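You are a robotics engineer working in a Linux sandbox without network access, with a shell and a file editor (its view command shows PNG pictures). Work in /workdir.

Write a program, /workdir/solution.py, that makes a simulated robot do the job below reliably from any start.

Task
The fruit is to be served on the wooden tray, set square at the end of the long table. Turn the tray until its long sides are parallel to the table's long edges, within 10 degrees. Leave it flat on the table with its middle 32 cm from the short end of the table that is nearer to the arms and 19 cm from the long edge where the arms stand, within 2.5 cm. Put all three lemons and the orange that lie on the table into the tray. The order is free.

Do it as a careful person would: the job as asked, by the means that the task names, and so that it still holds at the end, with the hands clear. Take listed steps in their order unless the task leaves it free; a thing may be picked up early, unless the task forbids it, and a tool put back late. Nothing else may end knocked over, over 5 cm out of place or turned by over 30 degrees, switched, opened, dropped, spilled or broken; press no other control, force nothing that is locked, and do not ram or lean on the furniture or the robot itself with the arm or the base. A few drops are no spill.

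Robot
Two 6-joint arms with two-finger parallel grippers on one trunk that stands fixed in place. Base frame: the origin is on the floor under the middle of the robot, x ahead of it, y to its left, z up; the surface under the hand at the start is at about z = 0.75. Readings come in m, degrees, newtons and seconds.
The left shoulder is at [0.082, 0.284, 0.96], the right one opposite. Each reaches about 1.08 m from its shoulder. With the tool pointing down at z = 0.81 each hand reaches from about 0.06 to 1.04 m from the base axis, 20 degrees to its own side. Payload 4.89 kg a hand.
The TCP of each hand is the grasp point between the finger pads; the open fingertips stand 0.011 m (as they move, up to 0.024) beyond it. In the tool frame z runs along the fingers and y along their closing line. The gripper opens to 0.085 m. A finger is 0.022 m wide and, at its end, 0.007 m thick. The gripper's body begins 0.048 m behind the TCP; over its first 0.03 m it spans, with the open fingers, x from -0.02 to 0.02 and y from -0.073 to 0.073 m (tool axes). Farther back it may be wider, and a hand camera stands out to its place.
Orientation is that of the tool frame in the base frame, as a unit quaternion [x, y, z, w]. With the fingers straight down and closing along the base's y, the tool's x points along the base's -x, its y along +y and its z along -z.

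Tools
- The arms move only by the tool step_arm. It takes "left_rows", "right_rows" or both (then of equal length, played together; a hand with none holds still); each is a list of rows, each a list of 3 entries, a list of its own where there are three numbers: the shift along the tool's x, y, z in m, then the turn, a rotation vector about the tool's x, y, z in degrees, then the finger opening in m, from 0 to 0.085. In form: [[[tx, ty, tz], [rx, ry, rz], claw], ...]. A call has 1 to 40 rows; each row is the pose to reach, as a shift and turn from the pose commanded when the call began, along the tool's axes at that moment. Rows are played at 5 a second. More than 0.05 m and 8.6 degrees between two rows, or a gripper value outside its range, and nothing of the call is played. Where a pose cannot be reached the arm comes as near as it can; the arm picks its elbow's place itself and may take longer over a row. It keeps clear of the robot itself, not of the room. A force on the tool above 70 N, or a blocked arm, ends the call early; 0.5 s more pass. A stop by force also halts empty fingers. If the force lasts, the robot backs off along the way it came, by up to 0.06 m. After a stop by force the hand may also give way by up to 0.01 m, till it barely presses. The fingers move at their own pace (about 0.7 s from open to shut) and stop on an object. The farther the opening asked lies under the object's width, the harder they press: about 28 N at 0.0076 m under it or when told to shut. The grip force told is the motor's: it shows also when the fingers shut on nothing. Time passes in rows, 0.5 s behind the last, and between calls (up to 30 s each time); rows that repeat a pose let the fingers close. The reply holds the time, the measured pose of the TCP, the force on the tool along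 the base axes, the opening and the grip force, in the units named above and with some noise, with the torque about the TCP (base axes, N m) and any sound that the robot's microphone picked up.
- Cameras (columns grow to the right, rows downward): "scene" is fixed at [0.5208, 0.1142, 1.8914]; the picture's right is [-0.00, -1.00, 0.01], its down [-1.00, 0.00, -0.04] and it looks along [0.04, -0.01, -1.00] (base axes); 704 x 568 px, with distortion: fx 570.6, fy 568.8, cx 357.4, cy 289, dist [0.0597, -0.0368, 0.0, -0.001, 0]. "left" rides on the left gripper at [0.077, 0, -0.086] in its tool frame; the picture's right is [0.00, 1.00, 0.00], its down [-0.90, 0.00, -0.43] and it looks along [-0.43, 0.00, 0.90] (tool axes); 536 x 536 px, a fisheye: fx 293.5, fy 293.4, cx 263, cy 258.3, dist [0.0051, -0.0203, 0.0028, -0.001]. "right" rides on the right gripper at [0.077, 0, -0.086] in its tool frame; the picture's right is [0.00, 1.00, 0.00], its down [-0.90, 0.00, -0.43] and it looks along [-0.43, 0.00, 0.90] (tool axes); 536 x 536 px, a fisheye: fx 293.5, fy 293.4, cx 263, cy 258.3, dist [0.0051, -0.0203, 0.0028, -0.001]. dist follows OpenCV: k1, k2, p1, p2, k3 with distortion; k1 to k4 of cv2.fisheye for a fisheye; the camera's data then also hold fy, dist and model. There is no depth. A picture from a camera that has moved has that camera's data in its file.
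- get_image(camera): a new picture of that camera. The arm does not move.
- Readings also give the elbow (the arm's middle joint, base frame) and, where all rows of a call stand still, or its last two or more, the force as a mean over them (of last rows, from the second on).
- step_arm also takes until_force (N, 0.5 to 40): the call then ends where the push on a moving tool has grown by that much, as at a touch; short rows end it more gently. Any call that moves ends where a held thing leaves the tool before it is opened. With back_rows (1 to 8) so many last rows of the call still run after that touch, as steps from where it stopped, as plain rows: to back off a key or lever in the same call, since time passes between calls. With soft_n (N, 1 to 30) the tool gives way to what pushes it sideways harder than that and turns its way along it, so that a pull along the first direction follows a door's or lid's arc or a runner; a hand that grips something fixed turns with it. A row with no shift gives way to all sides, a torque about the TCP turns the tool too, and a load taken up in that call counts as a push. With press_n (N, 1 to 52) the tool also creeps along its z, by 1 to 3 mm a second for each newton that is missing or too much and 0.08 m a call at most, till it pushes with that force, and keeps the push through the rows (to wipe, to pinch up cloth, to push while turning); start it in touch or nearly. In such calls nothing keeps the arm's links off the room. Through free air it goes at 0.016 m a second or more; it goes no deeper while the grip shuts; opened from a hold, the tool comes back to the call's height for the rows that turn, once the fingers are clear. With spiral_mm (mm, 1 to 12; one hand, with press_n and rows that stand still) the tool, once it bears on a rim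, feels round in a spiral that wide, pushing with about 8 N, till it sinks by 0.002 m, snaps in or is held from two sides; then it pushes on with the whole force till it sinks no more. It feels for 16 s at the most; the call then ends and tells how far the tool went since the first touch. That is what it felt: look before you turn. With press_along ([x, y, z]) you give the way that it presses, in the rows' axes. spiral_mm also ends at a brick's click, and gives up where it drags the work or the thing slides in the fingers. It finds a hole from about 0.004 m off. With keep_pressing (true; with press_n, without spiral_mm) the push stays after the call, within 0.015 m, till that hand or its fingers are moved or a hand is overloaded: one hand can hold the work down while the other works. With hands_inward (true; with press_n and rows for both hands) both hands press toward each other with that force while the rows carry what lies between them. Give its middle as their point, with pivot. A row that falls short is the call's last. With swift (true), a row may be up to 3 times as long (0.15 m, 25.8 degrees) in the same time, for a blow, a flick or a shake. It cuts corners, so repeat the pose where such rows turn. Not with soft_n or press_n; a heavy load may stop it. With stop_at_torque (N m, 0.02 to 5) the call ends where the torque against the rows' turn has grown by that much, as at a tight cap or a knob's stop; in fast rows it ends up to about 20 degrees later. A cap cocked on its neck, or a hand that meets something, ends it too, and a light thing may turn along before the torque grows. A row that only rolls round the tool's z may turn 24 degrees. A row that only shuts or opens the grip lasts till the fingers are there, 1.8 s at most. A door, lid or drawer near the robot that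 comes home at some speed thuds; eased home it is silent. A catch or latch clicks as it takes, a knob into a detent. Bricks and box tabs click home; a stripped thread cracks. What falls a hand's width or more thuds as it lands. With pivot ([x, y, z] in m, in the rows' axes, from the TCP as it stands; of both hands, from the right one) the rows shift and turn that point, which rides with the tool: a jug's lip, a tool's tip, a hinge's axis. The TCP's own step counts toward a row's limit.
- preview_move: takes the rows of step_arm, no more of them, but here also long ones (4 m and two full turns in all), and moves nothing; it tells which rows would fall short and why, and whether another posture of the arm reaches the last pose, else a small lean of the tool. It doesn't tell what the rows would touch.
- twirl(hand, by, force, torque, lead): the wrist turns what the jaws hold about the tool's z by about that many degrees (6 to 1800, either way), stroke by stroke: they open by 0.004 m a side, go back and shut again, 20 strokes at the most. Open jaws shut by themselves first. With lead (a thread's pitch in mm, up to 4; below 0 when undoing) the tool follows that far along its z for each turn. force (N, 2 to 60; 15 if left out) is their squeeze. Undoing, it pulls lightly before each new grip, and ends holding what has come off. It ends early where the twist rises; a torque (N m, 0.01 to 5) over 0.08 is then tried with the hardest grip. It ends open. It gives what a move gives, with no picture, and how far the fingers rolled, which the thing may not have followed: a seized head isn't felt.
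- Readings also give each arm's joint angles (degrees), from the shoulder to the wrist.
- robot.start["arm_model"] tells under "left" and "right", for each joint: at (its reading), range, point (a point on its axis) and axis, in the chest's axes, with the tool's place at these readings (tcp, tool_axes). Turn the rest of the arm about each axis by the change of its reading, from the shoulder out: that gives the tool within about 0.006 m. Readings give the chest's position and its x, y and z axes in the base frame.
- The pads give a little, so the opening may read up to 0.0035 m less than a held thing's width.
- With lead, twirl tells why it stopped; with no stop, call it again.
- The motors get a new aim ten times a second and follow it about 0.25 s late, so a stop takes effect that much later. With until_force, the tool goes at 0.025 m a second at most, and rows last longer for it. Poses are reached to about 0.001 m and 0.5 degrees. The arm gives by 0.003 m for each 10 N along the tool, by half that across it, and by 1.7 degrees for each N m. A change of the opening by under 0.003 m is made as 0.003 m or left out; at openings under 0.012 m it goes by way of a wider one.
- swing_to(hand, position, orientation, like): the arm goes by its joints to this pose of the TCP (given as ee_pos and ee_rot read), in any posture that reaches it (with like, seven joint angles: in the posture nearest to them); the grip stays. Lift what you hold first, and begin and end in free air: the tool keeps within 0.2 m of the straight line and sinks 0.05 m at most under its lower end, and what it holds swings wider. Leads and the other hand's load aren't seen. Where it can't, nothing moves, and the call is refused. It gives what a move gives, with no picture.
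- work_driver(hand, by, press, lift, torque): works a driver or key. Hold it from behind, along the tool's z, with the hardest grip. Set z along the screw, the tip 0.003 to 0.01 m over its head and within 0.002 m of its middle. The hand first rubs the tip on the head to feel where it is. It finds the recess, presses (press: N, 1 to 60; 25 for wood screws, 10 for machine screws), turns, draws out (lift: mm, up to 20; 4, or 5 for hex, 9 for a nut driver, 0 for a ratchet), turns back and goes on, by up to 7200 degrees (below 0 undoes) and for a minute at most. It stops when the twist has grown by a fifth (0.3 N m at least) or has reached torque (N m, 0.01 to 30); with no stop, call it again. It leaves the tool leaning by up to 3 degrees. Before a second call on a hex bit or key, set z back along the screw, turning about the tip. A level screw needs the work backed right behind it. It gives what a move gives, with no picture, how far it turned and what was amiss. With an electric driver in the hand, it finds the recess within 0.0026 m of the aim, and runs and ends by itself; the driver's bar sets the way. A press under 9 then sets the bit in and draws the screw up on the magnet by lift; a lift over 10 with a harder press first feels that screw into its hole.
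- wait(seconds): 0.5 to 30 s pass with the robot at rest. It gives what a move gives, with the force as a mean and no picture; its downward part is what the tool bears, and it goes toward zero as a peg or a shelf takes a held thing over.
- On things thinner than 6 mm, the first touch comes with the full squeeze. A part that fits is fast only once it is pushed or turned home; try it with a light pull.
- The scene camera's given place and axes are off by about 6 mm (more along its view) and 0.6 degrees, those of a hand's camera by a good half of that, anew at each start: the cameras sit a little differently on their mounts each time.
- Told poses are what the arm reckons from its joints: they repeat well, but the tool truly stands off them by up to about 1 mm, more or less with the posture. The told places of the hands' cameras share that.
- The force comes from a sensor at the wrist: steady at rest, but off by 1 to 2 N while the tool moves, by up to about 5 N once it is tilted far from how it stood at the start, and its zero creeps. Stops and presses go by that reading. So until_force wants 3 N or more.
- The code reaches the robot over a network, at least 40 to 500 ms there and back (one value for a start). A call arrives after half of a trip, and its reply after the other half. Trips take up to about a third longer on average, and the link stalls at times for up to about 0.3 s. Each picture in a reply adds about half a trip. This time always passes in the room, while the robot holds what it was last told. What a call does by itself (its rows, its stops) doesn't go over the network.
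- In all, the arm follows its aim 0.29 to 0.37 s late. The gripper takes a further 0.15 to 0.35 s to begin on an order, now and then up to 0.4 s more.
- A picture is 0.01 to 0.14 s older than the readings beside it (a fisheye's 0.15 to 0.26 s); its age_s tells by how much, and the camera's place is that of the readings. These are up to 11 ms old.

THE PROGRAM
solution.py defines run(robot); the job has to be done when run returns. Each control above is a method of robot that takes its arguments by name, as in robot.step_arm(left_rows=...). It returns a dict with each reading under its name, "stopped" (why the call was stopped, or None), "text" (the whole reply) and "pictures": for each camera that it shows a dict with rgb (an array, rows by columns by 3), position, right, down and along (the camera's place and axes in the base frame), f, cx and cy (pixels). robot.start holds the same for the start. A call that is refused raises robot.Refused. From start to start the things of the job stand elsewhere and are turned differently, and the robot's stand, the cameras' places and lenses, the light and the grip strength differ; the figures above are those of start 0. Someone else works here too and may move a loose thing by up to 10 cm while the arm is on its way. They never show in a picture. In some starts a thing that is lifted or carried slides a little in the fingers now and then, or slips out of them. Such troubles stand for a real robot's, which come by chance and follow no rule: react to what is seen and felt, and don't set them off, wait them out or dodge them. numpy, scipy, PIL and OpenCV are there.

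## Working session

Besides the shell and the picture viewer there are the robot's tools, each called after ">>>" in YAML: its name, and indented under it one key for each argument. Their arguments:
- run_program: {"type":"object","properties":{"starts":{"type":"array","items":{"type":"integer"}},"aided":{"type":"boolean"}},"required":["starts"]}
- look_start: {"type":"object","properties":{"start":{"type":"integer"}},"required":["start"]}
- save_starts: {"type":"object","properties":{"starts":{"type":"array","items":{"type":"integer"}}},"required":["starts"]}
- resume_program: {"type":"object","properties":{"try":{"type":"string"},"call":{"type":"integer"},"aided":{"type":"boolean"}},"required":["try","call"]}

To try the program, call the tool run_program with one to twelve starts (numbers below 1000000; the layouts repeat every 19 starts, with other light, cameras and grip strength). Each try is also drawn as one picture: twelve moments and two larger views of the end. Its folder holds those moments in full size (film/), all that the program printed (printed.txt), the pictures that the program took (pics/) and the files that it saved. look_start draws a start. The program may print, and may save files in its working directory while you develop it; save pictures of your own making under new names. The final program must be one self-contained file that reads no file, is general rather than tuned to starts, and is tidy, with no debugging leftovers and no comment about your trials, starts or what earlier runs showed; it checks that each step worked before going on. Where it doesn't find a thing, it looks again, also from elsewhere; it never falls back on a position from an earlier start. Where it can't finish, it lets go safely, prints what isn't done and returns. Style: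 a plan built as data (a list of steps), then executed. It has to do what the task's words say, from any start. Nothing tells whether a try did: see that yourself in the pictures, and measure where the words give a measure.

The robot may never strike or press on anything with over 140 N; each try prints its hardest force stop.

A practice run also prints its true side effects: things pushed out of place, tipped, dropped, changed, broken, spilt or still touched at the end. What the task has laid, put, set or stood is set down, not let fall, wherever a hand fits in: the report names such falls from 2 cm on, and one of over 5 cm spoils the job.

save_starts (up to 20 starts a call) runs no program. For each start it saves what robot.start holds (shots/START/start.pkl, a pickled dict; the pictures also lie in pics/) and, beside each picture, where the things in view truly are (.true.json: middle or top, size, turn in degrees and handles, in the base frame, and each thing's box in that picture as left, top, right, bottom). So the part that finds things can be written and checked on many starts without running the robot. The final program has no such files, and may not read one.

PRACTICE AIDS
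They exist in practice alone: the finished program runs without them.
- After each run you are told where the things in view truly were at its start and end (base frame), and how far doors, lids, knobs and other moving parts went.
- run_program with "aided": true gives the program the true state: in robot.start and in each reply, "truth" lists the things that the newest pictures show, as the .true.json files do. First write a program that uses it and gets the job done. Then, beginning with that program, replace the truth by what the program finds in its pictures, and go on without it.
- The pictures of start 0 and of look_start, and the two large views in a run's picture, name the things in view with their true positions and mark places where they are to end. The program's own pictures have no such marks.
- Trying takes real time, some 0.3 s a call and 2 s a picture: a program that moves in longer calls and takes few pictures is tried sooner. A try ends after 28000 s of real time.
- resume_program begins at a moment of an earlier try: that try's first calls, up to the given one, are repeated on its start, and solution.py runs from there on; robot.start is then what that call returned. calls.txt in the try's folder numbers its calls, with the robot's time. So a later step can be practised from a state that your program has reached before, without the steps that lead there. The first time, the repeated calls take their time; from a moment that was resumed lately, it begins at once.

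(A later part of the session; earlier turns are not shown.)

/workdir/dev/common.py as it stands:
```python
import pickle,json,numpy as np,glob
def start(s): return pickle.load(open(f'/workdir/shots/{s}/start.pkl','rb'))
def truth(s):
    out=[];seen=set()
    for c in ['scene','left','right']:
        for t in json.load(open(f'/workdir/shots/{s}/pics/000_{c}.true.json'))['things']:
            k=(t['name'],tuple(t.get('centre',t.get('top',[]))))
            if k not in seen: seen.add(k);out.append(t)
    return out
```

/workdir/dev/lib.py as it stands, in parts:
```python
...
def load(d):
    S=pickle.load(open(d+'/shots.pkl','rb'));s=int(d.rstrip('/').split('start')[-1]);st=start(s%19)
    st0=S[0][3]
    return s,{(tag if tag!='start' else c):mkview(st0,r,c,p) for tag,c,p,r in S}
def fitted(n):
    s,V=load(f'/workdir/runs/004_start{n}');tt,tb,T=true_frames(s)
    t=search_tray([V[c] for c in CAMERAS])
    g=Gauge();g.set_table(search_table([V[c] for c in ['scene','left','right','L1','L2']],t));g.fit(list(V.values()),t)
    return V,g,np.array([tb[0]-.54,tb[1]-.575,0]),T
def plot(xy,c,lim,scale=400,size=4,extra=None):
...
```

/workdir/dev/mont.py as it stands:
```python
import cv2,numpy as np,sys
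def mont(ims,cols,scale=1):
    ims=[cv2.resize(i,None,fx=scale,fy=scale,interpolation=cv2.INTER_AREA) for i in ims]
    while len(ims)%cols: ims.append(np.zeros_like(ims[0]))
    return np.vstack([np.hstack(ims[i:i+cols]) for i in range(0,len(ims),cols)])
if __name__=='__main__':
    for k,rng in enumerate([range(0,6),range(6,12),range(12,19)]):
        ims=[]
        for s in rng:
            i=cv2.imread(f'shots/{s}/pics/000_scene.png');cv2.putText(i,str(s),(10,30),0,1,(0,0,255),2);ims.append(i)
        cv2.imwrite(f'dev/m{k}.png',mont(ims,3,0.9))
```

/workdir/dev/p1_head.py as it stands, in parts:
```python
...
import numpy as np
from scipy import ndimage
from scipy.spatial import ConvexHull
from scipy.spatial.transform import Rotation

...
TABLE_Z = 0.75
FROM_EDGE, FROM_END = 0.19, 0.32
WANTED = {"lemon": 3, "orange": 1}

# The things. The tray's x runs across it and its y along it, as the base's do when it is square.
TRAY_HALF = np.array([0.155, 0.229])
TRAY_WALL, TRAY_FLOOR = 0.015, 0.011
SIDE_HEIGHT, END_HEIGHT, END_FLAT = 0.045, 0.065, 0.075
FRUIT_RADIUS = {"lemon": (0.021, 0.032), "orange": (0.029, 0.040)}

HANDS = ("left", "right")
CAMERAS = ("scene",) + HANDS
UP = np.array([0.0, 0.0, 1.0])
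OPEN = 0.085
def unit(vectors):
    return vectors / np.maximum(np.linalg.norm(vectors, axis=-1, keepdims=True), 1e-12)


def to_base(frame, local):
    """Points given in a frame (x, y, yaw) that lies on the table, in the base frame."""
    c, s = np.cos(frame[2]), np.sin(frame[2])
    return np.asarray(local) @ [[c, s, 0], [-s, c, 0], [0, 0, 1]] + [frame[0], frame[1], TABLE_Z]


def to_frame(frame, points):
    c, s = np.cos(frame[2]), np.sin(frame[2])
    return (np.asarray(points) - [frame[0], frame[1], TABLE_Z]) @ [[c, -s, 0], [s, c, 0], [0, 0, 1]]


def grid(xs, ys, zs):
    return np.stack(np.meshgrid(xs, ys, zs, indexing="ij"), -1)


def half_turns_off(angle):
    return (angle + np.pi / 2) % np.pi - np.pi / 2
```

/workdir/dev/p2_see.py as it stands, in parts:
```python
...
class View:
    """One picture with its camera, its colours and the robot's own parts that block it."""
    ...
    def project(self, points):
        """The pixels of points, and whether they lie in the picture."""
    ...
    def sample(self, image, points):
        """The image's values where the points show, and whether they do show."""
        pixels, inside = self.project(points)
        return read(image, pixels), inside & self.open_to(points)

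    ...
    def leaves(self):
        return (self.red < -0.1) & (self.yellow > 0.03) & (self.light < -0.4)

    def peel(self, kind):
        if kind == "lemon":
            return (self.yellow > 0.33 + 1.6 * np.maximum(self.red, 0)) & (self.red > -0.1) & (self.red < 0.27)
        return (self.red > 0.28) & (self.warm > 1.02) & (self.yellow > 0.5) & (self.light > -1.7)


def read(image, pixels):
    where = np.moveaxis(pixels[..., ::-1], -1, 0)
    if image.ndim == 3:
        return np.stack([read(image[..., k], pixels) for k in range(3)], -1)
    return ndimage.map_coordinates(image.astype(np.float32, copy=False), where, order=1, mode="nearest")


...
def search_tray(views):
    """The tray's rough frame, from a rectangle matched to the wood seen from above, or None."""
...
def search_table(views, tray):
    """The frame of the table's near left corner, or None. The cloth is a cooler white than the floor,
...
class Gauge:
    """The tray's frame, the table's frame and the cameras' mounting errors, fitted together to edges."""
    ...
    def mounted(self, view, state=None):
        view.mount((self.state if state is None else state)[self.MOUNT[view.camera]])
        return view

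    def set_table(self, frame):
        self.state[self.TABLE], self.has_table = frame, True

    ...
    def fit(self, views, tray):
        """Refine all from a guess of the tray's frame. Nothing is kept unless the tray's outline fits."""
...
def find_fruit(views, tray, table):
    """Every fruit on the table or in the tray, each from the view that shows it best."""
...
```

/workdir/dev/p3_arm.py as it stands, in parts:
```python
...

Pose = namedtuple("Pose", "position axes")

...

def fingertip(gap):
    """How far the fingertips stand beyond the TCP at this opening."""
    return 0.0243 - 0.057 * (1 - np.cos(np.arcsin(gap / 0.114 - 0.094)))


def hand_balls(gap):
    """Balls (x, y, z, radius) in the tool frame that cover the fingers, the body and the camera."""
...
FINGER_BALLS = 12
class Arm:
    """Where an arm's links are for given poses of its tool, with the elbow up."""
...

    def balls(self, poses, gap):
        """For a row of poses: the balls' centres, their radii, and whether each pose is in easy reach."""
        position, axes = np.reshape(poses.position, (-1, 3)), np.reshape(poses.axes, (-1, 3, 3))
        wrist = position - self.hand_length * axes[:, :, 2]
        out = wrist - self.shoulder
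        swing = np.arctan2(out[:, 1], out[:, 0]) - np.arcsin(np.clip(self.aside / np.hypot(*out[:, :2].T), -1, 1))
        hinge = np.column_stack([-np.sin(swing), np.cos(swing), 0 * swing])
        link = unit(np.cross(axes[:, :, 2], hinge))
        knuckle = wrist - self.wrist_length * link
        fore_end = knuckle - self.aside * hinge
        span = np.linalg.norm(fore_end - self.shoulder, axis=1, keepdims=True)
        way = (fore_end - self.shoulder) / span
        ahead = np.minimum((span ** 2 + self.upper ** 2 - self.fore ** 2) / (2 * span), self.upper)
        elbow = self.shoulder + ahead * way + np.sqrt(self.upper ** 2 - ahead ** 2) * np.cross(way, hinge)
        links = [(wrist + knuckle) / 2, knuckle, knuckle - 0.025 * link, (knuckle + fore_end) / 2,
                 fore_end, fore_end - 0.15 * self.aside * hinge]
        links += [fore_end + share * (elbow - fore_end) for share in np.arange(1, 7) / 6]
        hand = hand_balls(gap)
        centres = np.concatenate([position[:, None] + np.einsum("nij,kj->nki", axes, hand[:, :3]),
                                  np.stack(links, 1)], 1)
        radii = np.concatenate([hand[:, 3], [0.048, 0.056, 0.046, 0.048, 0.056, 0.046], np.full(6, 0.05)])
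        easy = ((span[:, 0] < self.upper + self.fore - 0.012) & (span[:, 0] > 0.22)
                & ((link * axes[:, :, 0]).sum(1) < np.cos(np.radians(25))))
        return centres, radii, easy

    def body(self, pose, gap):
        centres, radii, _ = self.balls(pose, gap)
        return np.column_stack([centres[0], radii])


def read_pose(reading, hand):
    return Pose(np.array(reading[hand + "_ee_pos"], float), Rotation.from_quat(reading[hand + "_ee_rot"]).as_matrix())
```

```bash
cd /workdir/dev; python - <<'E'
s=open('p1_head.py').read()
s=s.replace('''from scipy import ndimage
from scipy.spatial import ConvexHull
''','''from scipy import ndimage, sparse
from scipy.sparse.csgraph import dijkstra
from scipy.spatial import ConvexHull
''')
s=s.replace('''FROM_EDGE, FROM_END = 0.19, 0.32
''','''FROM_EDGE, FROM_END = 0.19, 0.32
# The cloth flares out beyond the table top. The tray is aimed so that its place is within
# the tolerance whether it is measured from the top's edges or from the cloth's hem.
HEM_ALLOWANCE = np.array([0.015, 0.018])
''')
s=s.replace('''FRUIT_RADIUS = {"lemon": (0.021, 0.032), "orange": (0.029, 0.040)}
''','''FRUIT_RADIUS = {"lemon": (0.021, 0.032), "orange": (0.029, 0.040)}
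FRUIT_STRETCH = {"lemon": 1.33, "orange": 1.0}
VASE_RADIUS, VASE_HEIGHT = 0.06, 0.19
CHAIR_BACK, CLUTTER_HEIGHT = 0.075, 0.25
''')
open('p1_head.py','w').write(s)

s=open('p3_arm.py').read()
a=s.index('Pose = namedtuple');b=s.index('def fingertip')
s=s[:a]+'''# A pose of a hand is (x, y, z, heading, tilt): the fingers point down, are swung
# forward by the tilt and then round the vertical by the heading.

def pose_at(position, heading=0.0, tilt=0.0):
    return np.array([*position, heading, tilt])


def tool_axes(poses):
    return Rotation.from_euler("ZY", poses[..., 3:] * [1, -1]).as_matrix() @ np.diag([-1.0, 1.0, -1.0])


def backed_off(poses, distance):
    """The poses drawn back along the fingers."""
    return np.concatenate([poses[..., :3] - distance * tool_axes(poses)[..., 2], poses[..., 3:]], -1)


def raised(poses, height):
    return poses + [0, 0, height, 0, 0]


def read_pose(reading, hand):
    _, across, ahead = Rotation.from_quat(reading[hand + "_ee_rot"]).as_matrix().T
    heading = np.arctan2(-across[0], across[1])
    return pose_at(reading[hand + "_ee_pos"], heading, np.arctan2(ahead @ np.cross(across, UP), -ahead[2]))


'''+s[b:]
s=s[:s.rindex('def read_pose')].rstrip()+'\n\n\n'
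s=s.replace('''    def balls(self, poses, gap):
        """For a row of poses: the balls' centres, their radii, and whether each pose is in easy reach."""
        position, axes = np.reshape(poses.position, (-1, 3)), np.reshape(poses.axes, (-1, 3, 3))
''','''    def balls(self, poses, hand):
        """For a row of poses and the hand's balls: all centres, their radii, and which poses are in easy reach."""
        position, axes = poses[:, :3], tool_axes(poses)
''').replace("        hand = hand_balls(gap)\n","").replace("self.balls(pose, gap)","self.balls(pose[None], hand_balls(gap))")
open('p3_arm.py','w').write(s)
E
cat > p4_room.py <<'E'
# ---------------------------------------------------------------- what stands in the way

Post = namedtuple("Post", "x y radius height")


def find_vase(views, table):
    """The vase, or None. Its glass hardly shows, but the dark stems meet on its axis in every view."""
    points = to_base(table, grid(np.arange(0, 0.55, 0.004), np.arange(-1.2, 0, 0.004), np.arange(0.04, 0.14, 0.01)))
    agreed, count = np.ones(points.shape[:3]), np.zeros(points.shape[:3])
    for view in views:
        shade = np.clip(40 * view.light + 180, 0, 255).astype(np.uint8)
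        dark = (shade + 14.0 < cv2.medianBlur(shade, 41)) & (view.red < 0.02)
        stems, seen = view.sample(ndimage.uniform_filter(dark.astype(np.float32), 5), points)
        agreed, count = np.where(seen, np.minimum(agreed, stems), agreed), count + seen
    score = ndimage.gaussian_filter((agreed * (count >= 3)).mean(2), 2)
    x, y, _ = points[np.unravel_index(score.argmax(), score.shape)][0]
    return Post(x, y, VASE_RADIUS, VASE_HEIGHT) if score.max() > 0.02 else None


def find_glass(views, table):
    """The glass whose bright rim shows best in these views, or None."""
    cell = 0.003
    ridges = [np.clip((view.light - cv2.GaussianBlur(view.light, (0, 0), 1.5)) / 0.02, -1, 1) for view in views]
    span = np.hypot(*np.meshgrid(*[np.arange(-26, 27) * cell] * 2))
    best, glass = 0.1, None
    for height in np.arange(0.08, 0.2, 0.004):
        plane = to_base(table, grid(np.arange(0, 0.55, cell), np.arange(-1, 0, cell), [height])[:, :, 0])
        values, seen = np.moveaxis([view.sample(ridge, plane) for view, ridge in zip(views, ridges)], 1, 0)
        pooled = (values * seen).sum(0) / np.maximum(seen.sum(0), 2)
        for radius in np.arange(0.03, 0.058, cell):
            on, off = (np.exp(-((np.abs(span - radius) - aside) / 0.002) ** 2) for aside in (0, 0.007))
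            score = np.sqrt(radius) * cv2.filter2D(pooled, -1, on / on.sum() - off / off.sum(),
                                                   borderType=cv2.BORDER_CONSTANT)
            if score.max() > best:
                x, y, _ = plane[np.unravel_index(score.argmax(), score.shape)]
                best, glass = score.max(), Post(x, y, radius + 0.001, height)
    return glass


class Leaves:
    """The distance to a bunch in a vase: what is green or dark in all views, and all that is above it."""

    CELL = 0.01

    def __init__(self, views, vase):
        across = np.arange(-0.36, 0.361, self.CELL)
        points = grid(vase.x + across, vase.y + across, TABLE_Z + np.arange(0, 0.7, self.CELL))
        self.corner = points[0, 0, 0]
        aside, height = np.hypot(points[..., 0] - vase.x, points[..., 1] - vase.y), points[..., 2] - TABLE_Z
        solid, count = (aside < 0.26) & (height > 0.12) & (height < 0.34), np.zeros(height.shape)
        for view in views:
            green, seen = view.sample(ndimage.maximum_filter(view.leaves(), 3), points[solid])
            count[solid] += seen
            solid[solid] = ~seen | (green > 0.5)
        solid = (solid & (count >= 3)) | (aside < np.minimum(height - 0.1, 0.11))
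        labels, _ = ndimage.label(solid, np.ones((3, 3, 3)))
        bunch = np.maximum.accumulate(labels == np.bincount(labels[solid]).argmax(), axis=2)
        self.field = ndimage.distance_transform_edt(~bunch) * self.CELL

    def distance(self, points):
        where = np.moveaxis((points - self.corner) / self.CELL, -1, 0)
        return ndimage.map_coordinates(self.field, where, order=1, mode="nearest")


def beyond(*excess):
    """The signed distance to a block, from how far a point is beyond each of its faces."""
    return np.sqrt(sum(np.maximum(e, 0) ** 2 for e in excess)) + np.minimum(np.max(excess, axis=0), 0)


def fruit_balls(fruit):
    reach = (FRUIT_STRETCH[fruit.kind] - 1) * fruit.radius * np.array([np.cos(fruit.heading), np.sin(fruit.heading), 0])
    return np.array([[*(fruit.centre + side * reach), fruit.radius] for side in (-1, 1)])


class Room:
    """All that a hand has to keep clear of. Chairs are taken to stand along the near edge, and tall
    things to fill the table wherever it is far from all fruit."""

    def __init__(self, table, posts, leaves):
        self.table, self.posts, self.leaves = table, posts, leaves
        self.bare_to = np.array([0.45, -0.6])
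        self.tray, self.fruit = None, []

    def update(self, table, tray, fruit):
        self.table, self.tray, self.fruit = table, tray, fruit
        for x, y, _ in (to_frame(table, one.centre) for one in fruit):
            self.bare_to = np.array([max(self.bare_to[0], x + 0.08), min(self.bare_to[1], y - 0.12)])

    def post_distance(self, points):
        x, y, z = np.moveaxis(points, -1, 0)
        return np.min([np.full(z.shape, 1.0)] + [beyond(np.hypot(x - post.x, y - post.y) - post.radius,
                                                        z - TABLE_Z - post.height) for post in self.posts], axis=0)

    def distances(self, points, balls):
        """How far points are from what they may pass over, and from what stands up."""
        x, y, z = np.moveaxis(to_frame(self.table, points), -1, 0)
        u, v = np.moveaxis(np.abs(to_frame(self.tray, points)[..., :2]) - TRAY_HALF, -1, 0)
        end_height = np.interp(u, [END_FLAT - TRAY_HALF[0], 0], [END_HEIGHT, SIDE_HEIGHT])
        upright = [self.post_distance(points), beyond(x + 0.012, z - CHAIR_BACK),
                   beyond(np.minimum(self.bare_to[0] - x, y - self.bare_to[1]), 0.08 - x, z - CLUTTER_HEIGHT),
                   beyond(u, -u - TRAY_WALL, v, z - SIDE_HEIGHT), beyond(v, -v - TRAY_WALL, u, z - end_height)]
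        upright += [np.linalg.norm(points - ball[:3], axis=-1) - ball[3] for ball in balls]
        return np.minimum(z, beyond(u, v, z - TRAY_FLOOR)), np.min(upright, axis=0)


# ---------------------------------------------------------------- choosing poses and ways

BLOCKED = 50.0
STAND_OFF, CARRY_HEIGHT = 0.1, 0.015


class Planner:
    """Poses and ways for one hand, with the room and the other arm as they are now."""

    def __init__(self, room, arm, other_arm, but=None):
        self.room, self.arm, self.other_arm = room, arm, other_arm[FINGER_BALLS::2]
        self.others = [fruit for fruit in room.fruit if fruit is not but]

    def crowding(self, poses, gap, load=None):
        """For each pose: 0 in the clear, about 1 for a part that nearly touches, over BLOCKED if it can't be."""
        hand = hand_balls(gap)
        if load is not None:
            hand = np.vstack([fruit_balls(load._replace(centre=np.zeros(3), heading=0.0)), hand])
        centres, radii, easy = self.arm.balls(poses, hand)
        floor, upright = self.room.distances(centres, [ball for one in self.others for ball in fruit_balls(one)])
        floor[:, :FINGER_BALLS + 2 * (load is not None)] += 0.025
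        clear = np.minimum(floor, upright) - radii
        for *centre, radius in self.other_arm:
            clear = np.minimum(clear, np.linalg.norm(centres - centre, axis=-1) - radii - radius - 0.03)
        cost = np.maximum(1 - clear / 0.02, 0) ** 2 + BLOCKED * np.maximum(-clear / 0.002, 0)
        if self.room.leaves:
            cost += 1.5 * np.maximum(1 - (self.room.leaves.distance(centres) - radii) / 0.05, 0) ** 2
        return cost.sum(1) + 10 * BLOCKED * ~easy

    def grasp(self, fruit):
        """The best pose and opening to take a fruit, and its cost. A lemon is taken across its length."""
        options = []
        tilts = np.radians([0, 10, 20, 25, 30, 35, 40])
        for heading in np.radians(np.arange(-90, 91, 5)):
            askew = half_turns_off(heading - fruit.heading) * (fruit.kind == "lemon")
            width = 2 * fruit.radius * np.hypot(np.cos(askew), FRUIT_STRETCH[fruit.kind] * np.sin(askew))
            gap = min(OPEN, width + 0.024)
            tips = fingertip(2 * fruit.radius - 0.005) * np.cos(tilts) + 0.011 * np.sin(tilts)
            poses = np.array([pose_at([*fruit.centre[:2], max(fruit.centre[2], TABLE_Z + tip + 0.004)], heading, tilt)
                              for tip, tilt in zip(tips, tilts)])
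            stations = np.concatenate([backed_off(poses, back) for back in (0, 0.02, 0.05, STAND_OFF)])
            costs = [1, 0.5, 0.5, 0.5] @ self.crowding(stations, gap).reshape(4, -1)
            costs += (askew / 0.4) ** 2 + 2 * tilts ** 2 + 0.2 * heading ** 2
            options.append((costs.min(), poses[costs.argmin()], gap))
        return min(options, key=lambda option: option[0])

    def spot(self, fruit, grasp, gap, side):
        """The best pose to set a fruit down in the tray, toward this hand's side of it, and its cost."""
        local = grid(np.arange(-0.06, 0.061, 0.03), np.arange(-0.135, 0.136, 0.03), [0.0]).reshape(-1, 3)
        places = to_base(self.room.tray, local) + UP * (grasp[2] - TABLE_Z + TRAY_FLOOR)
        costs = 3 * np.abs(local[:, 1] - 0.06 * side)
        for other in self.others:
            costs += 4 * np.maximum(1 - np.linalg.norm(places - other.centre, axis=1) / 0.13, 0)
        turns = list(itertools.product(np.radians(np.arange(-60, 61, 20)), grasp[4] + np.radians([-20, -10, 0, 10, 20])))
        poses = np.array([pose_at(place, *turn) for turn in turns for place in places])
        costs = (np.tile(costs, len(turns)) + 8 * (poses[:, 4] - grasp[4]) ** 2 + 0.2 * (poses[:, 3] - grasp[3]) ** 2
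                 + self.crowding(poses, gap, fruit) + self.crowding(backed_off(poses, STAND_OFF), gap)
                 + self.crowding(raised(poses, 0.06), gap))
        return costs.min(), poses[costs.argmin()]

    def way(self, start, goal, gap, load=None):
        """Poses from start to goal that swerve aside and upward where needed, or None.
        A load is kept low and away from the table's edge."""
        lever = np.array([1, 1, 1, 0.2, 0.2])
        line = np.linspace(start, goal, 2 + int(np.linalg.norm((goal - start) * lever) / 0.015))
        if load is None and self.crowding(line, gap).max() < 0.05:
            return line
        aside = np.append(unit(np.cross(UP, goal[:3] - start[:3] + [0, 1e-3, 0])), [0, 0])
        swerves, lifts = np.arange(-12, 13) * 0.018, np.r_[np.arange(0, 0.07, 0.008), np.arange(0.08, 0.25, 0.02)]
        nodes = line[:, None, None] + swerves[:, None, None] * aside + lifts[:, None] * np.eye(5)[2]
        index, nodes = np.arange(nodes.size // 5).reshape(nodes.shape[:3]), nodes.reshape(-1, 5)
        crowding = self.crowding(nodes, gap, load)
        toll = 1 + 10 * crowding
        if load is not None:
            inward, _, height = to_frame(self.room.table, nodes[:, :3]).T
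            toll += ((height - load.radius) / 0.03) ** 2 + 6 * np.maximum(1 - inward / 0.15, 0) ** 2
        pairs = []
        for shift in itertools.product((0, 1), (-1, 0, 1), (-1, 0, 1)):
            here, there = (tuple(slice(max(0, -k * sign), size - max(0, k * sign))
                                 for k, size in zip(shift, index.shape)) for sign in (1, -1))
            pairs.append([index[here].ravel(), index[there].ravel()])
        a, b = np.concatenate(pairs, 1)
        weights = np.linalg.norm((nodes[a] - nodes[b]) * lever, axis=1) * (toll[a] + toll[b])
        first, chain = index[0, len(swerves) // 2, 0], [index[-1, len(swerves) // 2, 0]]
        _, before = dijkstra(sparse.csr_matrix((weights, (a, b))), indices=first, return_predecessors=True)
        while chain[-1] != first:
            chain.append(before[chain[-1]])
        if crowding[chain].max() > BLOCKED + crowding[first]:
            return None
        return np.vstack([start, ndimage.gaussian_filter1d(nodes[chain[::-1]], 0.8, axis=0, mode="nearest"), goal])


E
cat > p5_job.py <<'E'
# ---------------------------------------------------------------- moving

class Surprise(Exception):
    """A step did not go as planned."""


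class Body:
    """The robot, its latest readings and its plain moves."""

    def __init__(self, robot):
        self.robot, self.now = robot, robot.start
        self.arms = {hand: Arm(robot.start, hand) for hand in HANDS}
        self.opening = dict.fromkeys(HANDS, OPEN)

    def pose(self, hand):
        return read_pose(self.now, hand)

    def gap(self, hand):
        return float(np.clip(self.now[hand + "_finger_gap"], 0, OPEN))

    def shape(self, hand):
        return self.arms[hand].body(self.pose(hand), self.gap(hand))

    def view(self, camera, picture=None):
        picture = picture or self.robot.get_image(camera=camera)["pictures"][camera]
        return View(camera, picture, np.vstack([self.shape(hand) for hand in HANDS]))

    def _play(self, poses, **options):
        rows = {}
        for hand, run in poses.items():
            turn = Rotation.from_quat(self.now[hand + "_ee_rot"]).inv()
            shifts = turn.apply(run[:, :3] - self.now[hand + "_ee_pos"])
            turns = (turn * Rotation.from_matrix(tool_axes(run))).as_rotvec(degrees=True)
            rows[hand + "_rows"] = [[a.tolist(), b.tolist(), self.opening[hand]] for a, b in zip(shifts, turns)]
        try:
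            self.now = self.robot.step_arm(**rows, **options)
        except self.robot.Refused as refusal:
            raise Surprise(f"a move was refused: {refusal}") from refusal
        return self.now["stopped"]

    def follow(self, ways, pace, **options):
        """Move hands together along ways of equally many poses, by pace a row. Returns why it stopped, or None."""
        ways = {hand: np.vstack([self.pose(hand), way]) for hand, way in ways.items()}
        legs = [np.diff(way, axis=0) for way in ways.values()]
        rows = np.max([np.maximum(np.linalg.norm(leg[:, :3], axis=1) / pace,
                                  np.linalg.norm(leg[:, 3:], axis=1) / np.radians(6)) for leg in legs], axis=0)
        marks = np.r_[0, np.cumsum(rows + 1e-6)]
        times = np.linspace(0, marks[-1], int(marks[-1]) + 2)[1:]
        for part in np.array_split(times, len(times) // 38 + 1):
            part = np.r_[part, part[-1], part[-1]]
            poses = {hand: np.column_stack([np.interp(part, marks, line) for line in way.T]) for hand, way in ways.items()}
            stopped = self._play(poses, **options)
            if stopped:
                return stopped
        return None

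    def go(self, ways, pace, **options):
        """The same for a move that has to arrive."""
        stopped = self.follow(ways, pace, **options)
        if stopped:
            raise Surprise(f"a move was stopped: {stopped}")
        for hand, way in ways.items():
            if np.linalg.norm(self.pose(hand)[:3] - way[-1][:3]) > 0.008:
                raise Surprise(f"the {hand} hand fell short")

    def set_fingers(self, hands, opening):
        self.opening.update(dict.fromkeys(hands, float(opening)))
        rows = {hand + "_rows": [[[0, 0, 0], [0, 0, 0], self.opening[hand]]] * 5 for hand in hands}
        self.now = self.robot.step_arm(**rows)

    def rest(self, seconds):
        self.now = self.robot.wait(seconds=seconds)


# ---------------------------------------------------------------- the job's steps

PARKED = {"left": pose_at([0.42, 0.55, 1.08]), "right": pose_at([0.42, -0.5, 1.08])}
SIDE = {"left": 1, "right": -1}
OTHER = {"left": "right", "right": "left"}
FREE_PACE, CARRY_PACE, SLIDE_PACE, TOUCH_PACE = 0.04, 0.016, 0.008, 0.002

# Places to look from: the hand, then x, y and z from the tray's middle or the table's corner, heading and tilt.
OVER_TRAY = [("left", 0, 0, 0.3, 0, 0), ("left", -0.06, 0, 0.28, -80, 0),
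             ("left", 0.03, 0.08, 0.33, -40, 0), ("left", -0.04, 0.05, 0.33, 30, 0)]
OVER_TABLE = [("right", 0.13, -0.62, 0.25, 0, 10), ("right", 0.09, -0.87, 0.25, 20, 30),
              ("right", 0.12, -0.6, 0.25, -30, 35), ("left", 0.22, -0.38, 0.25, -70, 35)]

Load = namedtuple("Load", "hand fruit gap way")


class Job:
    """What is known of the table, and the steps that a plan is made of."""

    def __init__(self, robot):
        self.body, self.gauge = Body(robot), Gauge()
        self.room, self.load = None, None
        self.tray_moves, self.missed = 0, []

    def planner(self, hand, but=None):
        return Planner(self.room, self.body.arms[hand], self.body.shape(OTHER[hand]), but)

    def travel(self, hand, goal):
        """Take an empty hand to a pose. Before the room is known, all ways are high above the table."""
        start = self.body.pose(hand)
        if np.abs(goal - start).max() > 0.01:
            way = self.planner(hand).way(start, goal, self.body.gap(hand)) if self.room else [goal]
            if way is None:
                raise Surprise(f"there is no free way for the {hand} hand")
            self.body.go({hand: way}, FREE_PACE)

    def look_from(self, frame, place):
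        hand, x, y, z, heading, tilt = place
        self.travel(hand, pose_at(to_base((frame[0], frame[1], 0), [x, y, z]), *np.radians([heading, tilt])))
        return self.look(hand)

    def look(self, camera):
        return self.gauge.mounted(self.body.view(camera))

    def park(self):
        for hand in HANDS:
            self.travel(hand, PARKED[hand])

    def find_tray(self, views):
        """Fit the tray to these views, wherever it is now. Returns whether it was found."""
        guess = search_tray(views)
        return guess is not None and self.gauge.fit(views, guess)

    def survey(self):
        """Find the tray, the table's corner and what stands on the table."""
        self.park()
        views = [self.look("scene")]
        tray = search_tray(views)
        for y in (0.3, 0.0):
            if tray is None:
                views.append(self.look_from((0, 0), ("left", 0.55, y, 0.35, 0, 0)))
                tray = search_tray(views)
        if tray is None:
            raise Surprise("the tray is not to be seen")
        for count, place in enumerate(OVER_TRAY, 1):
            views.append(self.look_from(tray, place))
            table = search_table(views, tray) if count > 1 else None
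            if table is not None:
                break
        else:
            raise Surprise("the table's corner is not to be seen")
        around = []
        for place in OVER_TABLE:
            self.travel(OTHER[place[0]], PARKED[OTHER[place[0]]])
            around.append(self.look_from(table, place))
        self.gauge = Gauge()
        self.gauge.set_table(table)
        if not self.find_tray(views + around):
            raise Surprise("the views of the tray do not agree")
        table = self.gauge.table
        vase, glass = find_vase(around, table), find_glass([views[0]] + around[2:], table)
        self.room = Room(table, [post for post in (vase, glass) if post], vase and Leaves([views[0]] + around, vase))
        self.room.update(table, self.gauge.tray, find_fruit(views + around, self.gauge.tray, table))
        print("survey", np.round(table, 4), np.round(self.gauge.tray, 4), np.round(self.room.posts, 3).tolist())

    def look_over(self):
        """Find the tray and all fruit anew, from more places if some are missing."""
        if self.room is None:
            self.survey()
        self.travel("right", PARKED["right"])
        views = [self.look_from(self.room.tray, place) for place in OVER_TRAY[1::-1]]
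        self.travel("left", PARKED["left"])
        views.append(self.look("scene"))
        if not self.find_tray(views):
            raise Surprise("the tray is not to be seen")
        for place in OVER_TABLE + [None]:
            fruit = find_fruit(views, self.gauge.tray, self.gauge.table)
            self.room.update(self.gauge.table, self.gauge.tray, fruit)
            if place is None or all(sum(one.kind == kind and one.doubt < 2 for one in fruit) >= count
                                    for kind, count in WANTED.items()):
                break
            self.travel(OTHER[place[0]], PARKED[OTHER[place[0]]])
            views.append(self.look_from(self.room.table, place))
        print("look", self.body.now["time"], np.round(self.room.tray, 4), np.round(self.tray_goal(), 4), [(f.kind[0], np.round(f.centre[:2], 3).tolist(), round(f.doubt, 1)) for f in fruit])

    def tray_goal(self):
        """The tray's frame when it is set: square, or as near to that as leaves a gap to what stands beside it."""
        table = self.room.table
        inward, along = np.array([FROM_EDGE, FROM_END]) - HEM_ALLOWANCE
        x, y, _ = to_base(table, [inward, -along, 0])
        rim = grid(TRAY_HALF[0] * np.array([-1, 1]), TRAY_HALF[1] * np.linspace(-1, 1, 47), [0.0])
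        frames = [np.array([x, y, table[2] + turn]) for turn in np.radians(np.arange(-4, 4.1, 0.5))]
        return max(frames, key=lambda frame: min(self.room.post_distance(to_base(frame, rim)).min(), 0.01)
                   - 0.01 * abs(frame[2] - table[2]))

    def tray_is_set(self):
        off = self.room.tray - self.tray_goal()
        return np.hypot(*off[:2]) < (0.003 if self.tray_moves < 2 else 0.005) and abs(off[2]) < np.radians(3)

    def in_trays_way(self, fruit):
        """Whether the tray, or the fingers on its ends, would sweep over this fruit."""
        frames = np.linspace(self.room.tray, self.tray_goal(), 12)
        x, y = np.abs([to_frame(frame, fruit.centre)[:2] for frame in frames]).T
        clear = np.minimum(beyond(x - TRAY_HALF[0], y - TRAY_HALF[1]), beyond(x - 0.012, y - TRAY_HALF[1] - 0.018))
        return clear.min() < FRUIT_STRETCH[fruit.kind] * fruit.radius + 0.004

    def tray_grips(self):
        tray = self.room.tray
        return {hand: pose_at(to_base(tray, [0, side * (TRAY_HALF[1] - TRAY_WALL / 2), 0.05]), tray[2])
                for hand, side in SIDE.items()}

    def grip_tray(self):
        """Pinch both ends of the tray, after a last look from just above them."""
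        self.body.set_fingers(HANDS, 0.05)
        for _ in range(3):
            for hand, grip in self.tray_grips().items():
                self.travel(hand, raised(grip, 0.08))
            expected = self.room.tray
            views = [self.look(camera) for camera in CAMERAS]
            if not (self.gauge.fit(views, expected) or self.find_tray(views)):
                raise Surprise("the tray is not where it was")
            self.room.tray = self.gauge.tray
            print(" grip tray", np.round(self.room.tray, 4))
            if np.abs(self.room.tray - expected).max() < 0.015:
                break
            if any(self.in_trays_way(fruit) for fruit in self.room.fruit if not fruit.in_tray):
                raise Surprise("the tray has been moved")
        else:
            raise Surprise("the tray keeps moving")
        self.body.go({hand: [raised(grip, 0.05), grip] for hand, grip in self.tray_grips().items()}, 0.005, until_force=5)
        self.body.set_fingers(HANDS, 0)
        self.check_tray_held()

    def check_tray_held(self):
        print(" tray", [(self.body.gap(h), self.body.now[h + "_ft_force"]) for h in HANDS])
        if not all(0.005 < self.body.gap(hand) < 0.025 for hand in HANDS):
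            raise Surprise("the fingers do not hold the tray's ends")

    def slide_tray(self):
        """Turn and slide the held tray to its place, flat on the table."""
        tray, ways = self.room.tray, {}
        frames = np.linspace(tray, self.tray_goal(), 10)
        for hand in HANDS:
            pose = self.body.pose(hand)
            ways[hand] = [pose_at(to_base(frame, to_frame(tray, pose[:3])), pose[3] + frame[2] - tray[2], pose[4])
                          for frame in frames]
        self.tray_moves += 1
        self.body.go(ways, SLIDE_PACE)
        self.room.tray = frames[-1]
        self.check_tray_held()

    def release_tray(self):
        self.body.set_fingers(HANDS, 0.03)
        self.body.go({hand: [raised(self.body.pose(hand), 0.08)] for hand in HANDS}, CARRY_PACE)
        self.body.set_fingers(HANDS, OPEN)

    def choose_grasp(self, fruit, hands):
        """The hand, its pose and opening to take a fruit, and its pose to set the fruit down."""
        options = []
        for hand in hands:
            parked = self.body.arms[OTHER[hand]].body(PARKED[OTHER[hand]], OPEN)
            planner = Planner(self.room, self.body.arms[hand], parked, fruit)
            cost, grasp, gap = planner.grasp(fruit)
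            more, spot = planner.spot(fruit, grasp, gap, SIDE[hand])
            options.append((cost + more, hand, grasp, gap, spot))
        cost, *best = min(options, key=lambda option: option[0])
        print(" grasp", fruit.kind, np.round(fruit.centre, 3), round(fruit.radius, 4), round(np.degrees(fruit.heading)), [round(o[0], 1) for o in options], best[0], np.round(np.degrees(best[1][3:])), np.round(best[3][:2], 2), np.round(np.degrees(best[3][3:])))
        if cost > BLOCKED:
            raise Surprise(f"there is no room to take the {fruit.kind}")
        return best

    def look_closely(self, hand, fruit):
        """The fruit as the hand's camera sees it from nearby. All that it sees has to be where it was."""
        seen = find_fruit([self.look(hand)], self.room.tray, self.room.table)
        closer = None
        for one in seen:
            known = min(self.room.fruit, key=lambda other: np.linalg.norm(other.centre - one.centre))
            off = np.linalg.norm(known.centre - one.centre)
            if known is fruit and off < 0.02:
                closer = one
            elif one.doubt < 0.6 and off > 0.025 and not one.in_tray:
                raise Surprise(f"a {one.kind} has been moved")
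        if closer is None:
            raise Surprise(f"the {fruit.kind} is not where it was")
        print(" close", np.round(closer.centre, 4), round(closer.radius, 4), round(np.degrees(closer.heading)), round(closer.doubt, 2))
        self.room.fruit = [closer if one is fruit else one for one in self.room.fruit]
        return closer

    def pick(self, fruit):
        """Take a fruit from the table."""
        self.missed.append(fruit.centre)
        hand, grasp, gap, spot = self.choose_grasp(fruit, HANDS)
        self.travel(OTHER[hand], PARKED[OTHER[hand]])
        self.travel(hand, backed_off(grasp, STAND_OFF))
        fruit = self.look_closely(hand, fruit)
        hand, grasp, gap, spot = self.choose_grasp(fruit, [hand])
        way = self.planner(hand, fruit).way(raised(grasp, CARRY_HEIGHT), raised(spot, CARRY_HEIGHT), 2 * fruit.radius, fruit)
        if way is None:
            raise Surprise(f"there is no free way to carry the {fruit.kind}")
        self.body.opening[hand] = gap
        self.travel(hand, backed_off(grasp, STAND_OFF))
        self.body.go({hand: [backed_off(grasp, 0.07), grasp]}, 0.005, until_force=5)
        self.look(hand)
        self.body.set_fingers([hand], 0)
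        self.load = Load(hand, fruit, gap, way)
        self.check_fruit_held()

    def check_fruit_held(self):
        hand, fruit, _, _ = self.load
        print(" held", self.body.now["time"], self.body.gap(hand), self.body.now[hand + "_ft_force"], np.round(self.body.pose(hand)[:3], 3))
        if self.body.gap(hand) < 1.3 * fruit.radius:
            raise Surprise(f"the {fruit.kind} is not in the fingers")

    def carry(self):
        """Bring the held fruit low over the table to its spot in the tray."""
        self.body.go({self.load.hand: self.load.way}, CARRY_PACE)
        self.check_fruit_held()

    def lower(self, hand, depth):
        return self.body.follow({hand: [raised(self.body.pose(hand), -depth)]}, TOUCH_PACE, until_force=3.5)

    def set_down(self):
        """Lower the held fruit till it bears on the tray, then let go."""
        hand, fruit, gap, _ = self.load
        touched = self.lower(hand, CARRY_HEIGHT + 0.015)
        print(" down", touched)
        self.check_fruit_held()
        if not touched:
            raise Surprise(f"the {fruit.kind} found nothing to rest on")
        pose = self.body.pose(hand)
        self.body.set_fingers([hand], min(OPEN, max(gap, self.body.gap(hand) + 0.015)))
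        self.load = None
        self.missed.pop()
        served = fruit._replace(centre=pose[:3], heading=pose[3], in_tray=True)
        self.room.fruit = [served if one is fruit else one for one in self.room.fruit]
        self.body.go({hand: [backed_off(pose, STAND_OFF)]}, CARRY_PACE)
        self.body.set_fingers([hand], OPEN)

    def let_go(self):
        """After a surprise: set down whatever is held where it is, and draw the hands back."""
        self.body.rest(1.0)
        for hand in HANDS:
            if self.load and self.load.hand == hand and self.body.gap(hand) > self.load.fruit.radius:
                self.lower(hand, self.body.pose(hand)[2] - TABLE_Z - 0.02)
            if self.body.opening[hand] == 0 and self.body.gap(hand) > 0.004:
                self.body.set_fingers([hand], min(OPEN, self.body.gap(hand) + 0.018))
        self.load = None
        for hand in HANDS:
            pose = self.body.pose(hand)
            if pose[2] < TABLE_Z + 0.12:
                self.body.follow({hand: [backed_off(pose, TABLE_Z + 0.13 - pose[2])]}, CARRY_PACE)
        self.body.set_fingers(HANDS, OPEN)

    def left_undone(self):
        if self.room is None:
            return ["nothing was moved, since the tray and the table were not found"]
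        undone = [] if self.tray_is_set() else ["the tray is not set at its place"]
        for kind, count in WANTED.items():
            served = sum(fruit.kind == kind and fruit.in_tray for fruit in self.room.fruit)
            if served < count:
                undone.append(f"{count - served} of {count} {kind}s not in the tray")
        return undone


# ---------------------------------------------------------------- the plan

Step = namedtuple("Step", "action arguments", defaults=[()])
ROUNDS = 12


def make_plan(job):
    """The steps that are left: fruit in the tray's way, then the tray, then the fruit from near to far."""
    room = job.room
    corner = to_base(room.tray, [-TRAY_HALF[0], -TRAY_HALF[1], 0])
    lying = sorted((fruit for fruit in room.fruit if not fruit.in_tray),
                   key=lambda fruit: np.linalg.norm(fruit.centre - corner)
                   + sum(np.linalg.norm(fruit.centre - place) < 0.02 for place in job.missed))
    tray_steps = []
    if not job.tray_is_set():
        lying = [fruit for fruit in lying if job.in_trays_way(fruit)]
        tray_steps = [Step(job.grip_tray), Step(job.slide_tray), Step(job.release_tray)]
    fruit_steps = [step for fruit in lying for step in (Step(job.pick, [fruit]), Step(job.carry), Step(job.set_down))]
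    return fruit_steps + tray_steps


def run(robot):
    job = Job(robot)
    for rounds_left in reversed(range(ROUNDS)):
        try:
            job.look_over()
            plan = make_plan(job) if rounds_left else []
            for step in plan:
                step.action(*step.arguments)
            if not plan:
                break
        except Surprise as surprise:
            print(f"Looking again, as {surprise}.", job.body.now["time"])
            job.let_go()
    job.park()
    undone = job.left_undone()
    print("Not done: " + "; ".join(undone) + "." if undone else "The tray is set and the fruit is served.")
E
sed -i 's/return (self.red < -0.1) & (self.yellow > 0.03) & (self.light < -0.4)/return ((self.red < -0.1) \& (self.yellow > 0.03) \& (self.light < -0.4)) | (self.light < -1.7)/' p2_see.py
cat > build.sh <<'E'
cd /workdir/dev; cat p[0-9]_*.py > ../solution.py; python -m py_compile ../solution.py && wc -l ../solution.py
E
sh build.sh
cat > t13.py <<'E'
from lib import *
from scipy.spatial import cKDTree
np.set_printoptions(precision=3,suppress=True,linewidth=200)
P0=cKDTree(np.load('plant.npz')['P'])
class R: pass
ims=[]
for n in range(19,31):
    V,g,off,T=fitted(n);t0=time.time()
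    S=pickle.load(open(f'../runs/004_start{n}/shots.pkl','rb'));r=R();r.start=dict(S[0][3]);r.start.update(S[-1][3])
    j=Job(r);j.gauge=g
    around=[V[k] for k in ('R1','R3','R2','L3')]
    vase,glass=find_vase(around,g.table),find_glass([V['S']]+around[2:],g.table)
    j.room=Room(g.table,[p for p in(vase,glass) if p],Leaves([V['S']]+around,vase))
    F=find_fruit(list(V.values()),g.tray,g.table);j.room.update(g.table,g.tray,F)
    print(n,np.array(j.room.posts)[:,:2]-off[:2],j.tray_goal()-off,[int(j.in_trays_way(f)) for f in F],f'{time.time()-t0:.1f}'.strip(),end='\n')
    j.room.tray=j.tray_goal()
    L=j.room.leaves;q=np.argwhere(L.field==0)*.01+L.corner-off;q=q[q[:,2]<1.1];q=q[np.argsort(-q[:,2])]
    ex=[]
    for st in make_plan(j):
        if st.action==j.pick:
            f=st.arguments[0];t0=time.time()
            hand,grasp,gap,spot=j.choose_grasp(f,HANDS)
            w=j.planner(hand,f).way(raised(grasp,.015),raised(spot,.015),2*f.radius,f)
            c,rad,_=j.body.arms[hand].balls(np.array([grasp,backed_off(grasp,.1)]),hand_balls(gap))
            print('    plant clear',(P0.query(c-off)[0]-rad).min().round(3),'post',(j.room.post_distance(c)-rad).min().round(3),'way',None if w is None else (len(w),(w[:,2].max()-.75-f.radius).round(3)),f'{time.time()-t0:.1f}s')
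            ex+=list((w[:,:2]-off[:2])[:,::-1]*[-1,1])
            j.room.fruit=[f._replace(centre=spot[:3],in_tray=True) if o is f else o for o in j.room.fruit]
    ims.append(plot(np.c_[-q[:,1],q[:,0]],(q[:,2]-.75)/.55,((-.55,.5),(.5,1.2)),450,extra=ex+[np.array(e)+d for e in ex for d in([.002,0],[0,.002])]))
cv2.imwrite('a.png',mont(ims,4))
E
python t13.py 2>&1 | tr -d '\r' | head -90
```

```text
1097 ../solution.py
19 [[ 0.907 -0.212]
 [ 0.927  0.093]] [ 0.72   0.277 -0.04 ] [0, 0, 0, 0] 2.8
 grasp lemon [ 0.653 -0.037  0.775] 0.0254 -8 [np.float64(0.1), np.float64(0.1)] left [-10.   0.] [0.66 0.35] [-20.   0.]
    plant clear 0.098 post 0.204 way (36, np.float64(0.082)) 0.6s
 grasp lemon [ 0.621 -0.232  0.778] 0.0276 89 [np.float64(0.9), np.float64(0.8)] right [-90.   0.] [0.66 0.2 ] [-60.   0.]
    plant clear 0.111 post 0.154 way (39, np.float64(0.079)) 0.5s
 grasp lemon [ 0.814 -0.216  0.775] 0.0251 -42 [np.float64(2.1), np.float64(27.7)] left [-25.  35.] [0.78 0.29] [ 0. 35.]
    plant clear 0.048 post 0.007 way (39, np.float64(0.072)) 0.6s
 grasp orange [ 0.905 -0.089  0.781] 0.0311 2 [np.float64(1.5), np.float64(2.6)] left [-45.  35.] [0.77 0.14] [-60.  35.]
    plant clear 0.056 post 0.024 way (23, np.float64(0.076)) 0.4s
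20 [[ 0.909 -0.212]
 [ 0.929  0.089]] [ 0.721  0.274 -0.036] [0, 0, 0, 0] 3.0
 grasp lemon [ 0.633 -0.123  0.775] 0.0254 -150 [np.float64(0.6), np.float64(0.6)] left [15.  0.] [0.71 0.3 ] [20.  0.]
    plant clear 0.166 post 0.245 way (37, np.float64(0.083)) 0.5s
 grasp lemon [ 0.673 -0.282  0.778] 0.0279 -91 [np.float64(0.8), np.float64(0.6)] right [-90.   0.] [0.71 0.15] [-60.   0.]
    plant clear 0.109 post 0.155 way (37, np.float64(0.079)) 0.5s
 grasp lemon [ 0.866 -0.266  0.775] 0.0248 -31 [np.float64(595.9), np.float64(3.4)] right [-30.  40.] [0.83 0.18] [-20.  40.]
    plant clear 0.052 post 0.003 way (33, np.float64(0.073)) 0.5s
 grasp orange [ 0.953 -0.143  0.781] 0.0313 -40 [np.float64(501.4), np.float64(3.7)] right [-30.  40.] [0.83 0.27] [60. 40.]
    plant clear 0.039 post 0.012 way (39, np.float64(0.067)) 0.6s
21 [[ 0.914 -0.211]
 [ 0.93   0.09 ]] [ 0.721  0.275 -0.033] [0, 0, 0, 0] 2.9
 grasp lemon [ 0.647 -0.187  0.778] 0.0282 -172 [np.float64(0.1), np.float64(0.1)] left [10.  0.] [0.71 0.25] [0. 0.]
    plant clear 0.15 post 0.235 way (35, np.float64(0.083)) 0.6s
 grasp lemon [ 0.755 -0.126  0.776] 0.0255 -103 [np.float64(0.5), np.float64(0.4)] right [75.  0.] [0.77 0.13] [60.  0.]
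    plant clear 0.051 post 0.148 way (28, np.float64(0.082)) 0.4s
 grasp lemon [ 0.869 -0.314  0.775] 0.0253 -48 [np.float64(1002.7), np.float64(4.5)] right [-35.  40.] [0.83 0.04] [-20.  40.]
    plant clear 0.046 post 0.002 way (29, np.float64(0.074)) 0.4s
 grasp orange [ 0.956 -0.192  0.782] 0.0323 -76 [np.float64(1001.8), np.float64(2.8)] right [-40.  40.] [0.83 0.28] [40. 40.]
    plant clear 0.029 post 0.019 way (41, np.float64(0.075)) 0.5s
22 [[ 0.911 -0.207]
 [ 0.93   0.09 ]] [ 0.72   0.274 -0.032] [0, 0, 0, 0] 2.7
 grasp lemon [ 0.695 -0.147  0.775] 0.0251 -107 [np.float64(0.4), np.float64(0.4)] left [70.  0.] [0.66 0.25] [60.  0.]
    plant clear 0.058 post 0.14 way (36, np.float64(0.082)) 0.5s
 grasp lemon [ 0.62  -0.331  0.778] 0.028 -92 [np.float64(1.0), np.float64(0.7)] right [80.  0.] [0.72 0.13] [60.  0.]
    plant clear 0.112 post 0.16 way (40, np.float64(0.078)) 0.5s
 grasp lemon [ 0.815 -0.314  0.775] 0.0251 -59 [np.float64(504.2), np.float64(4.8)] right [-30.  40.] [0.78 0.04] [-20.  40.]
    plant clear 0.052 post 0.004 way (31, np.float64(0.074)) 0.4s
 grasp orange [ 0.902 -0.191  0.783] 0.0327 9 [np.float64(2.2), np.float64(3.6)] left [-45.  40.] [0.78 0.25] [-40.  40.]
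    plant clear 0.07 post 0.019 way (37, np.float64(0.075)) 0.5s
23 [[ 0.909 -0.211]
 [ 0.926  0.09 ]] [ 0.72   0.275 -0.042] [0, 0, 0, 0] 2.6
 grasp lemon [ 0.597 -0.128  0.775] 0.0245 -141 [np.float64(0.1), np.float64(0.1)] left [40.  0.] [0.61 0.3 ] [40.  0.]
    plant clear 0.102 post 0.168 way (37, np.float64(0.084)) 0.5s
 grasp lemon [ 0.572 -0.282  0.778] 0.028 -90 [np.float64(0.7), np.float64(0.6)] right [-85.   0.] [0.67 0.18] [-60.   0.]
    plant clear 0.11 post 0.155 way (39, np.float64(0.078)) 0.5s
 grasp lemon [ 0.764 -0.264  0.775] 0.0246 -60 [np.float64(3.5), np.float64(4.7)] left [-30.  35.] [0.73 0.33] [-20.  35.]
    plant clear 0.043 post 0.006 way (44, np.float64(0.079)) 0.6s
 grasp orange [ 0.852 -0.139  0.781] 0.0312 -11 [np.float64(2.8), np.float64(2.9)] left [-40.  40.] [0.72 0.09] [-20.  40.]
    plant clear 0.065 post 0.021 way (23, np.float64(0.07)) 0.4s
24 [[ 0.907 -0.207]
 [ 0.927  0.09 ]] [ 0.721  0.275 -0.041] [0, 0, 0, 0] 2.7
 grasp lemon [ 0.671 -0.117  0.778] 0.028 -142 [np.float64(0.1), np.float64(0.1)] left [35.  0.] [0.71 0.3 ] [40.  0.]
    plant clear 0.129 post 0.193 way (37, np.float64(0.082)) 0.5s
 grasp lemon [ 0.77  -0.149  0.775] 0.0255 -73 [np.float64(0.6), np.float64(0.5)] right [-70.  10.] [0.71 0.15] [-60.  10.]
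    plant clear 0.053 post 0.114 way (29, np.float64(0.086)) 0.4s
 grasp lemon [ 0.864 -0.263  0.775] 0.0252 -48 [np.float64(503.3), np.float64(112.5)] right [-35.  40.] [0.83 0.18] [-20.  40.]
Traceback (most recent call last):
  File "/workdir/dev/t13.py", line 22, in <module>
    hand,grasp,gap,spot=j.choose_grasp(f,HANDS)
                        ~~~~~~~~~~~~~~^^^^^^^^^
  File "/workdir/dev/p5_job.py", line 263, in choose_grasp
    raise Surprise(f"there is no room to take the {fruit.kind}")
lib.Surprise: there is no room to take the lemon
```

```bash
cd /workdir/dev; cat > t14.py <<'E'
from lib import *
ims=[]
for n in (19,20,22,23,26,30):
    V,g,off,T=fitted(n)
    o=[t for t in T if t['name']=='orange'][0]
    for k in ('R2','R1','L3'):
        v=V[k];c=v.project(np.array(o['centre']))[0].round().astype(int)
        im=v.picture['rgb'][...,::-1].copy();m=(v.peel('orange')|v.peel('lemon')).astype('u1')
        im=cv2.resize(im,None,fx=3,fy=3,interpolation=cv2.INTER_CUBIC);m=cv2.resize(m,None,fx=3,fy=3,interpolation=cv2.INTER_NEAREST)
        cv2.drawContours(im,cv2.findContours(m,cv2.RETR_LIST,cv2.CHAIN_APPROX_NONE)[0],-1,(255,0,0),1)
        for z in (0,.03,.06,.1):
          for a in np.arange(0,6.28,.2):
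            p=v.project(np.array([.911+.06*np.cos(a),-.213+.06*np.sin(a),.75+z])+off)[0]*3+1;cv2.circle(im,tuple(p.round().astype(int)),1,(0,0,255),-1)
        im=np.pad(im,((500,500),(500,500),(0,0)));c=c*3+500
        ims.append(im[c[1]-100:c[1]+200,c[0]-370:c[0]+100] if k!='L3' else im[c[1]-100:c[1]+200,c[0]-300:c[0]+170])
cv2.imwrite('a.png',mont(ims,3))
E
python t14.py
```

```text
(no output)
```

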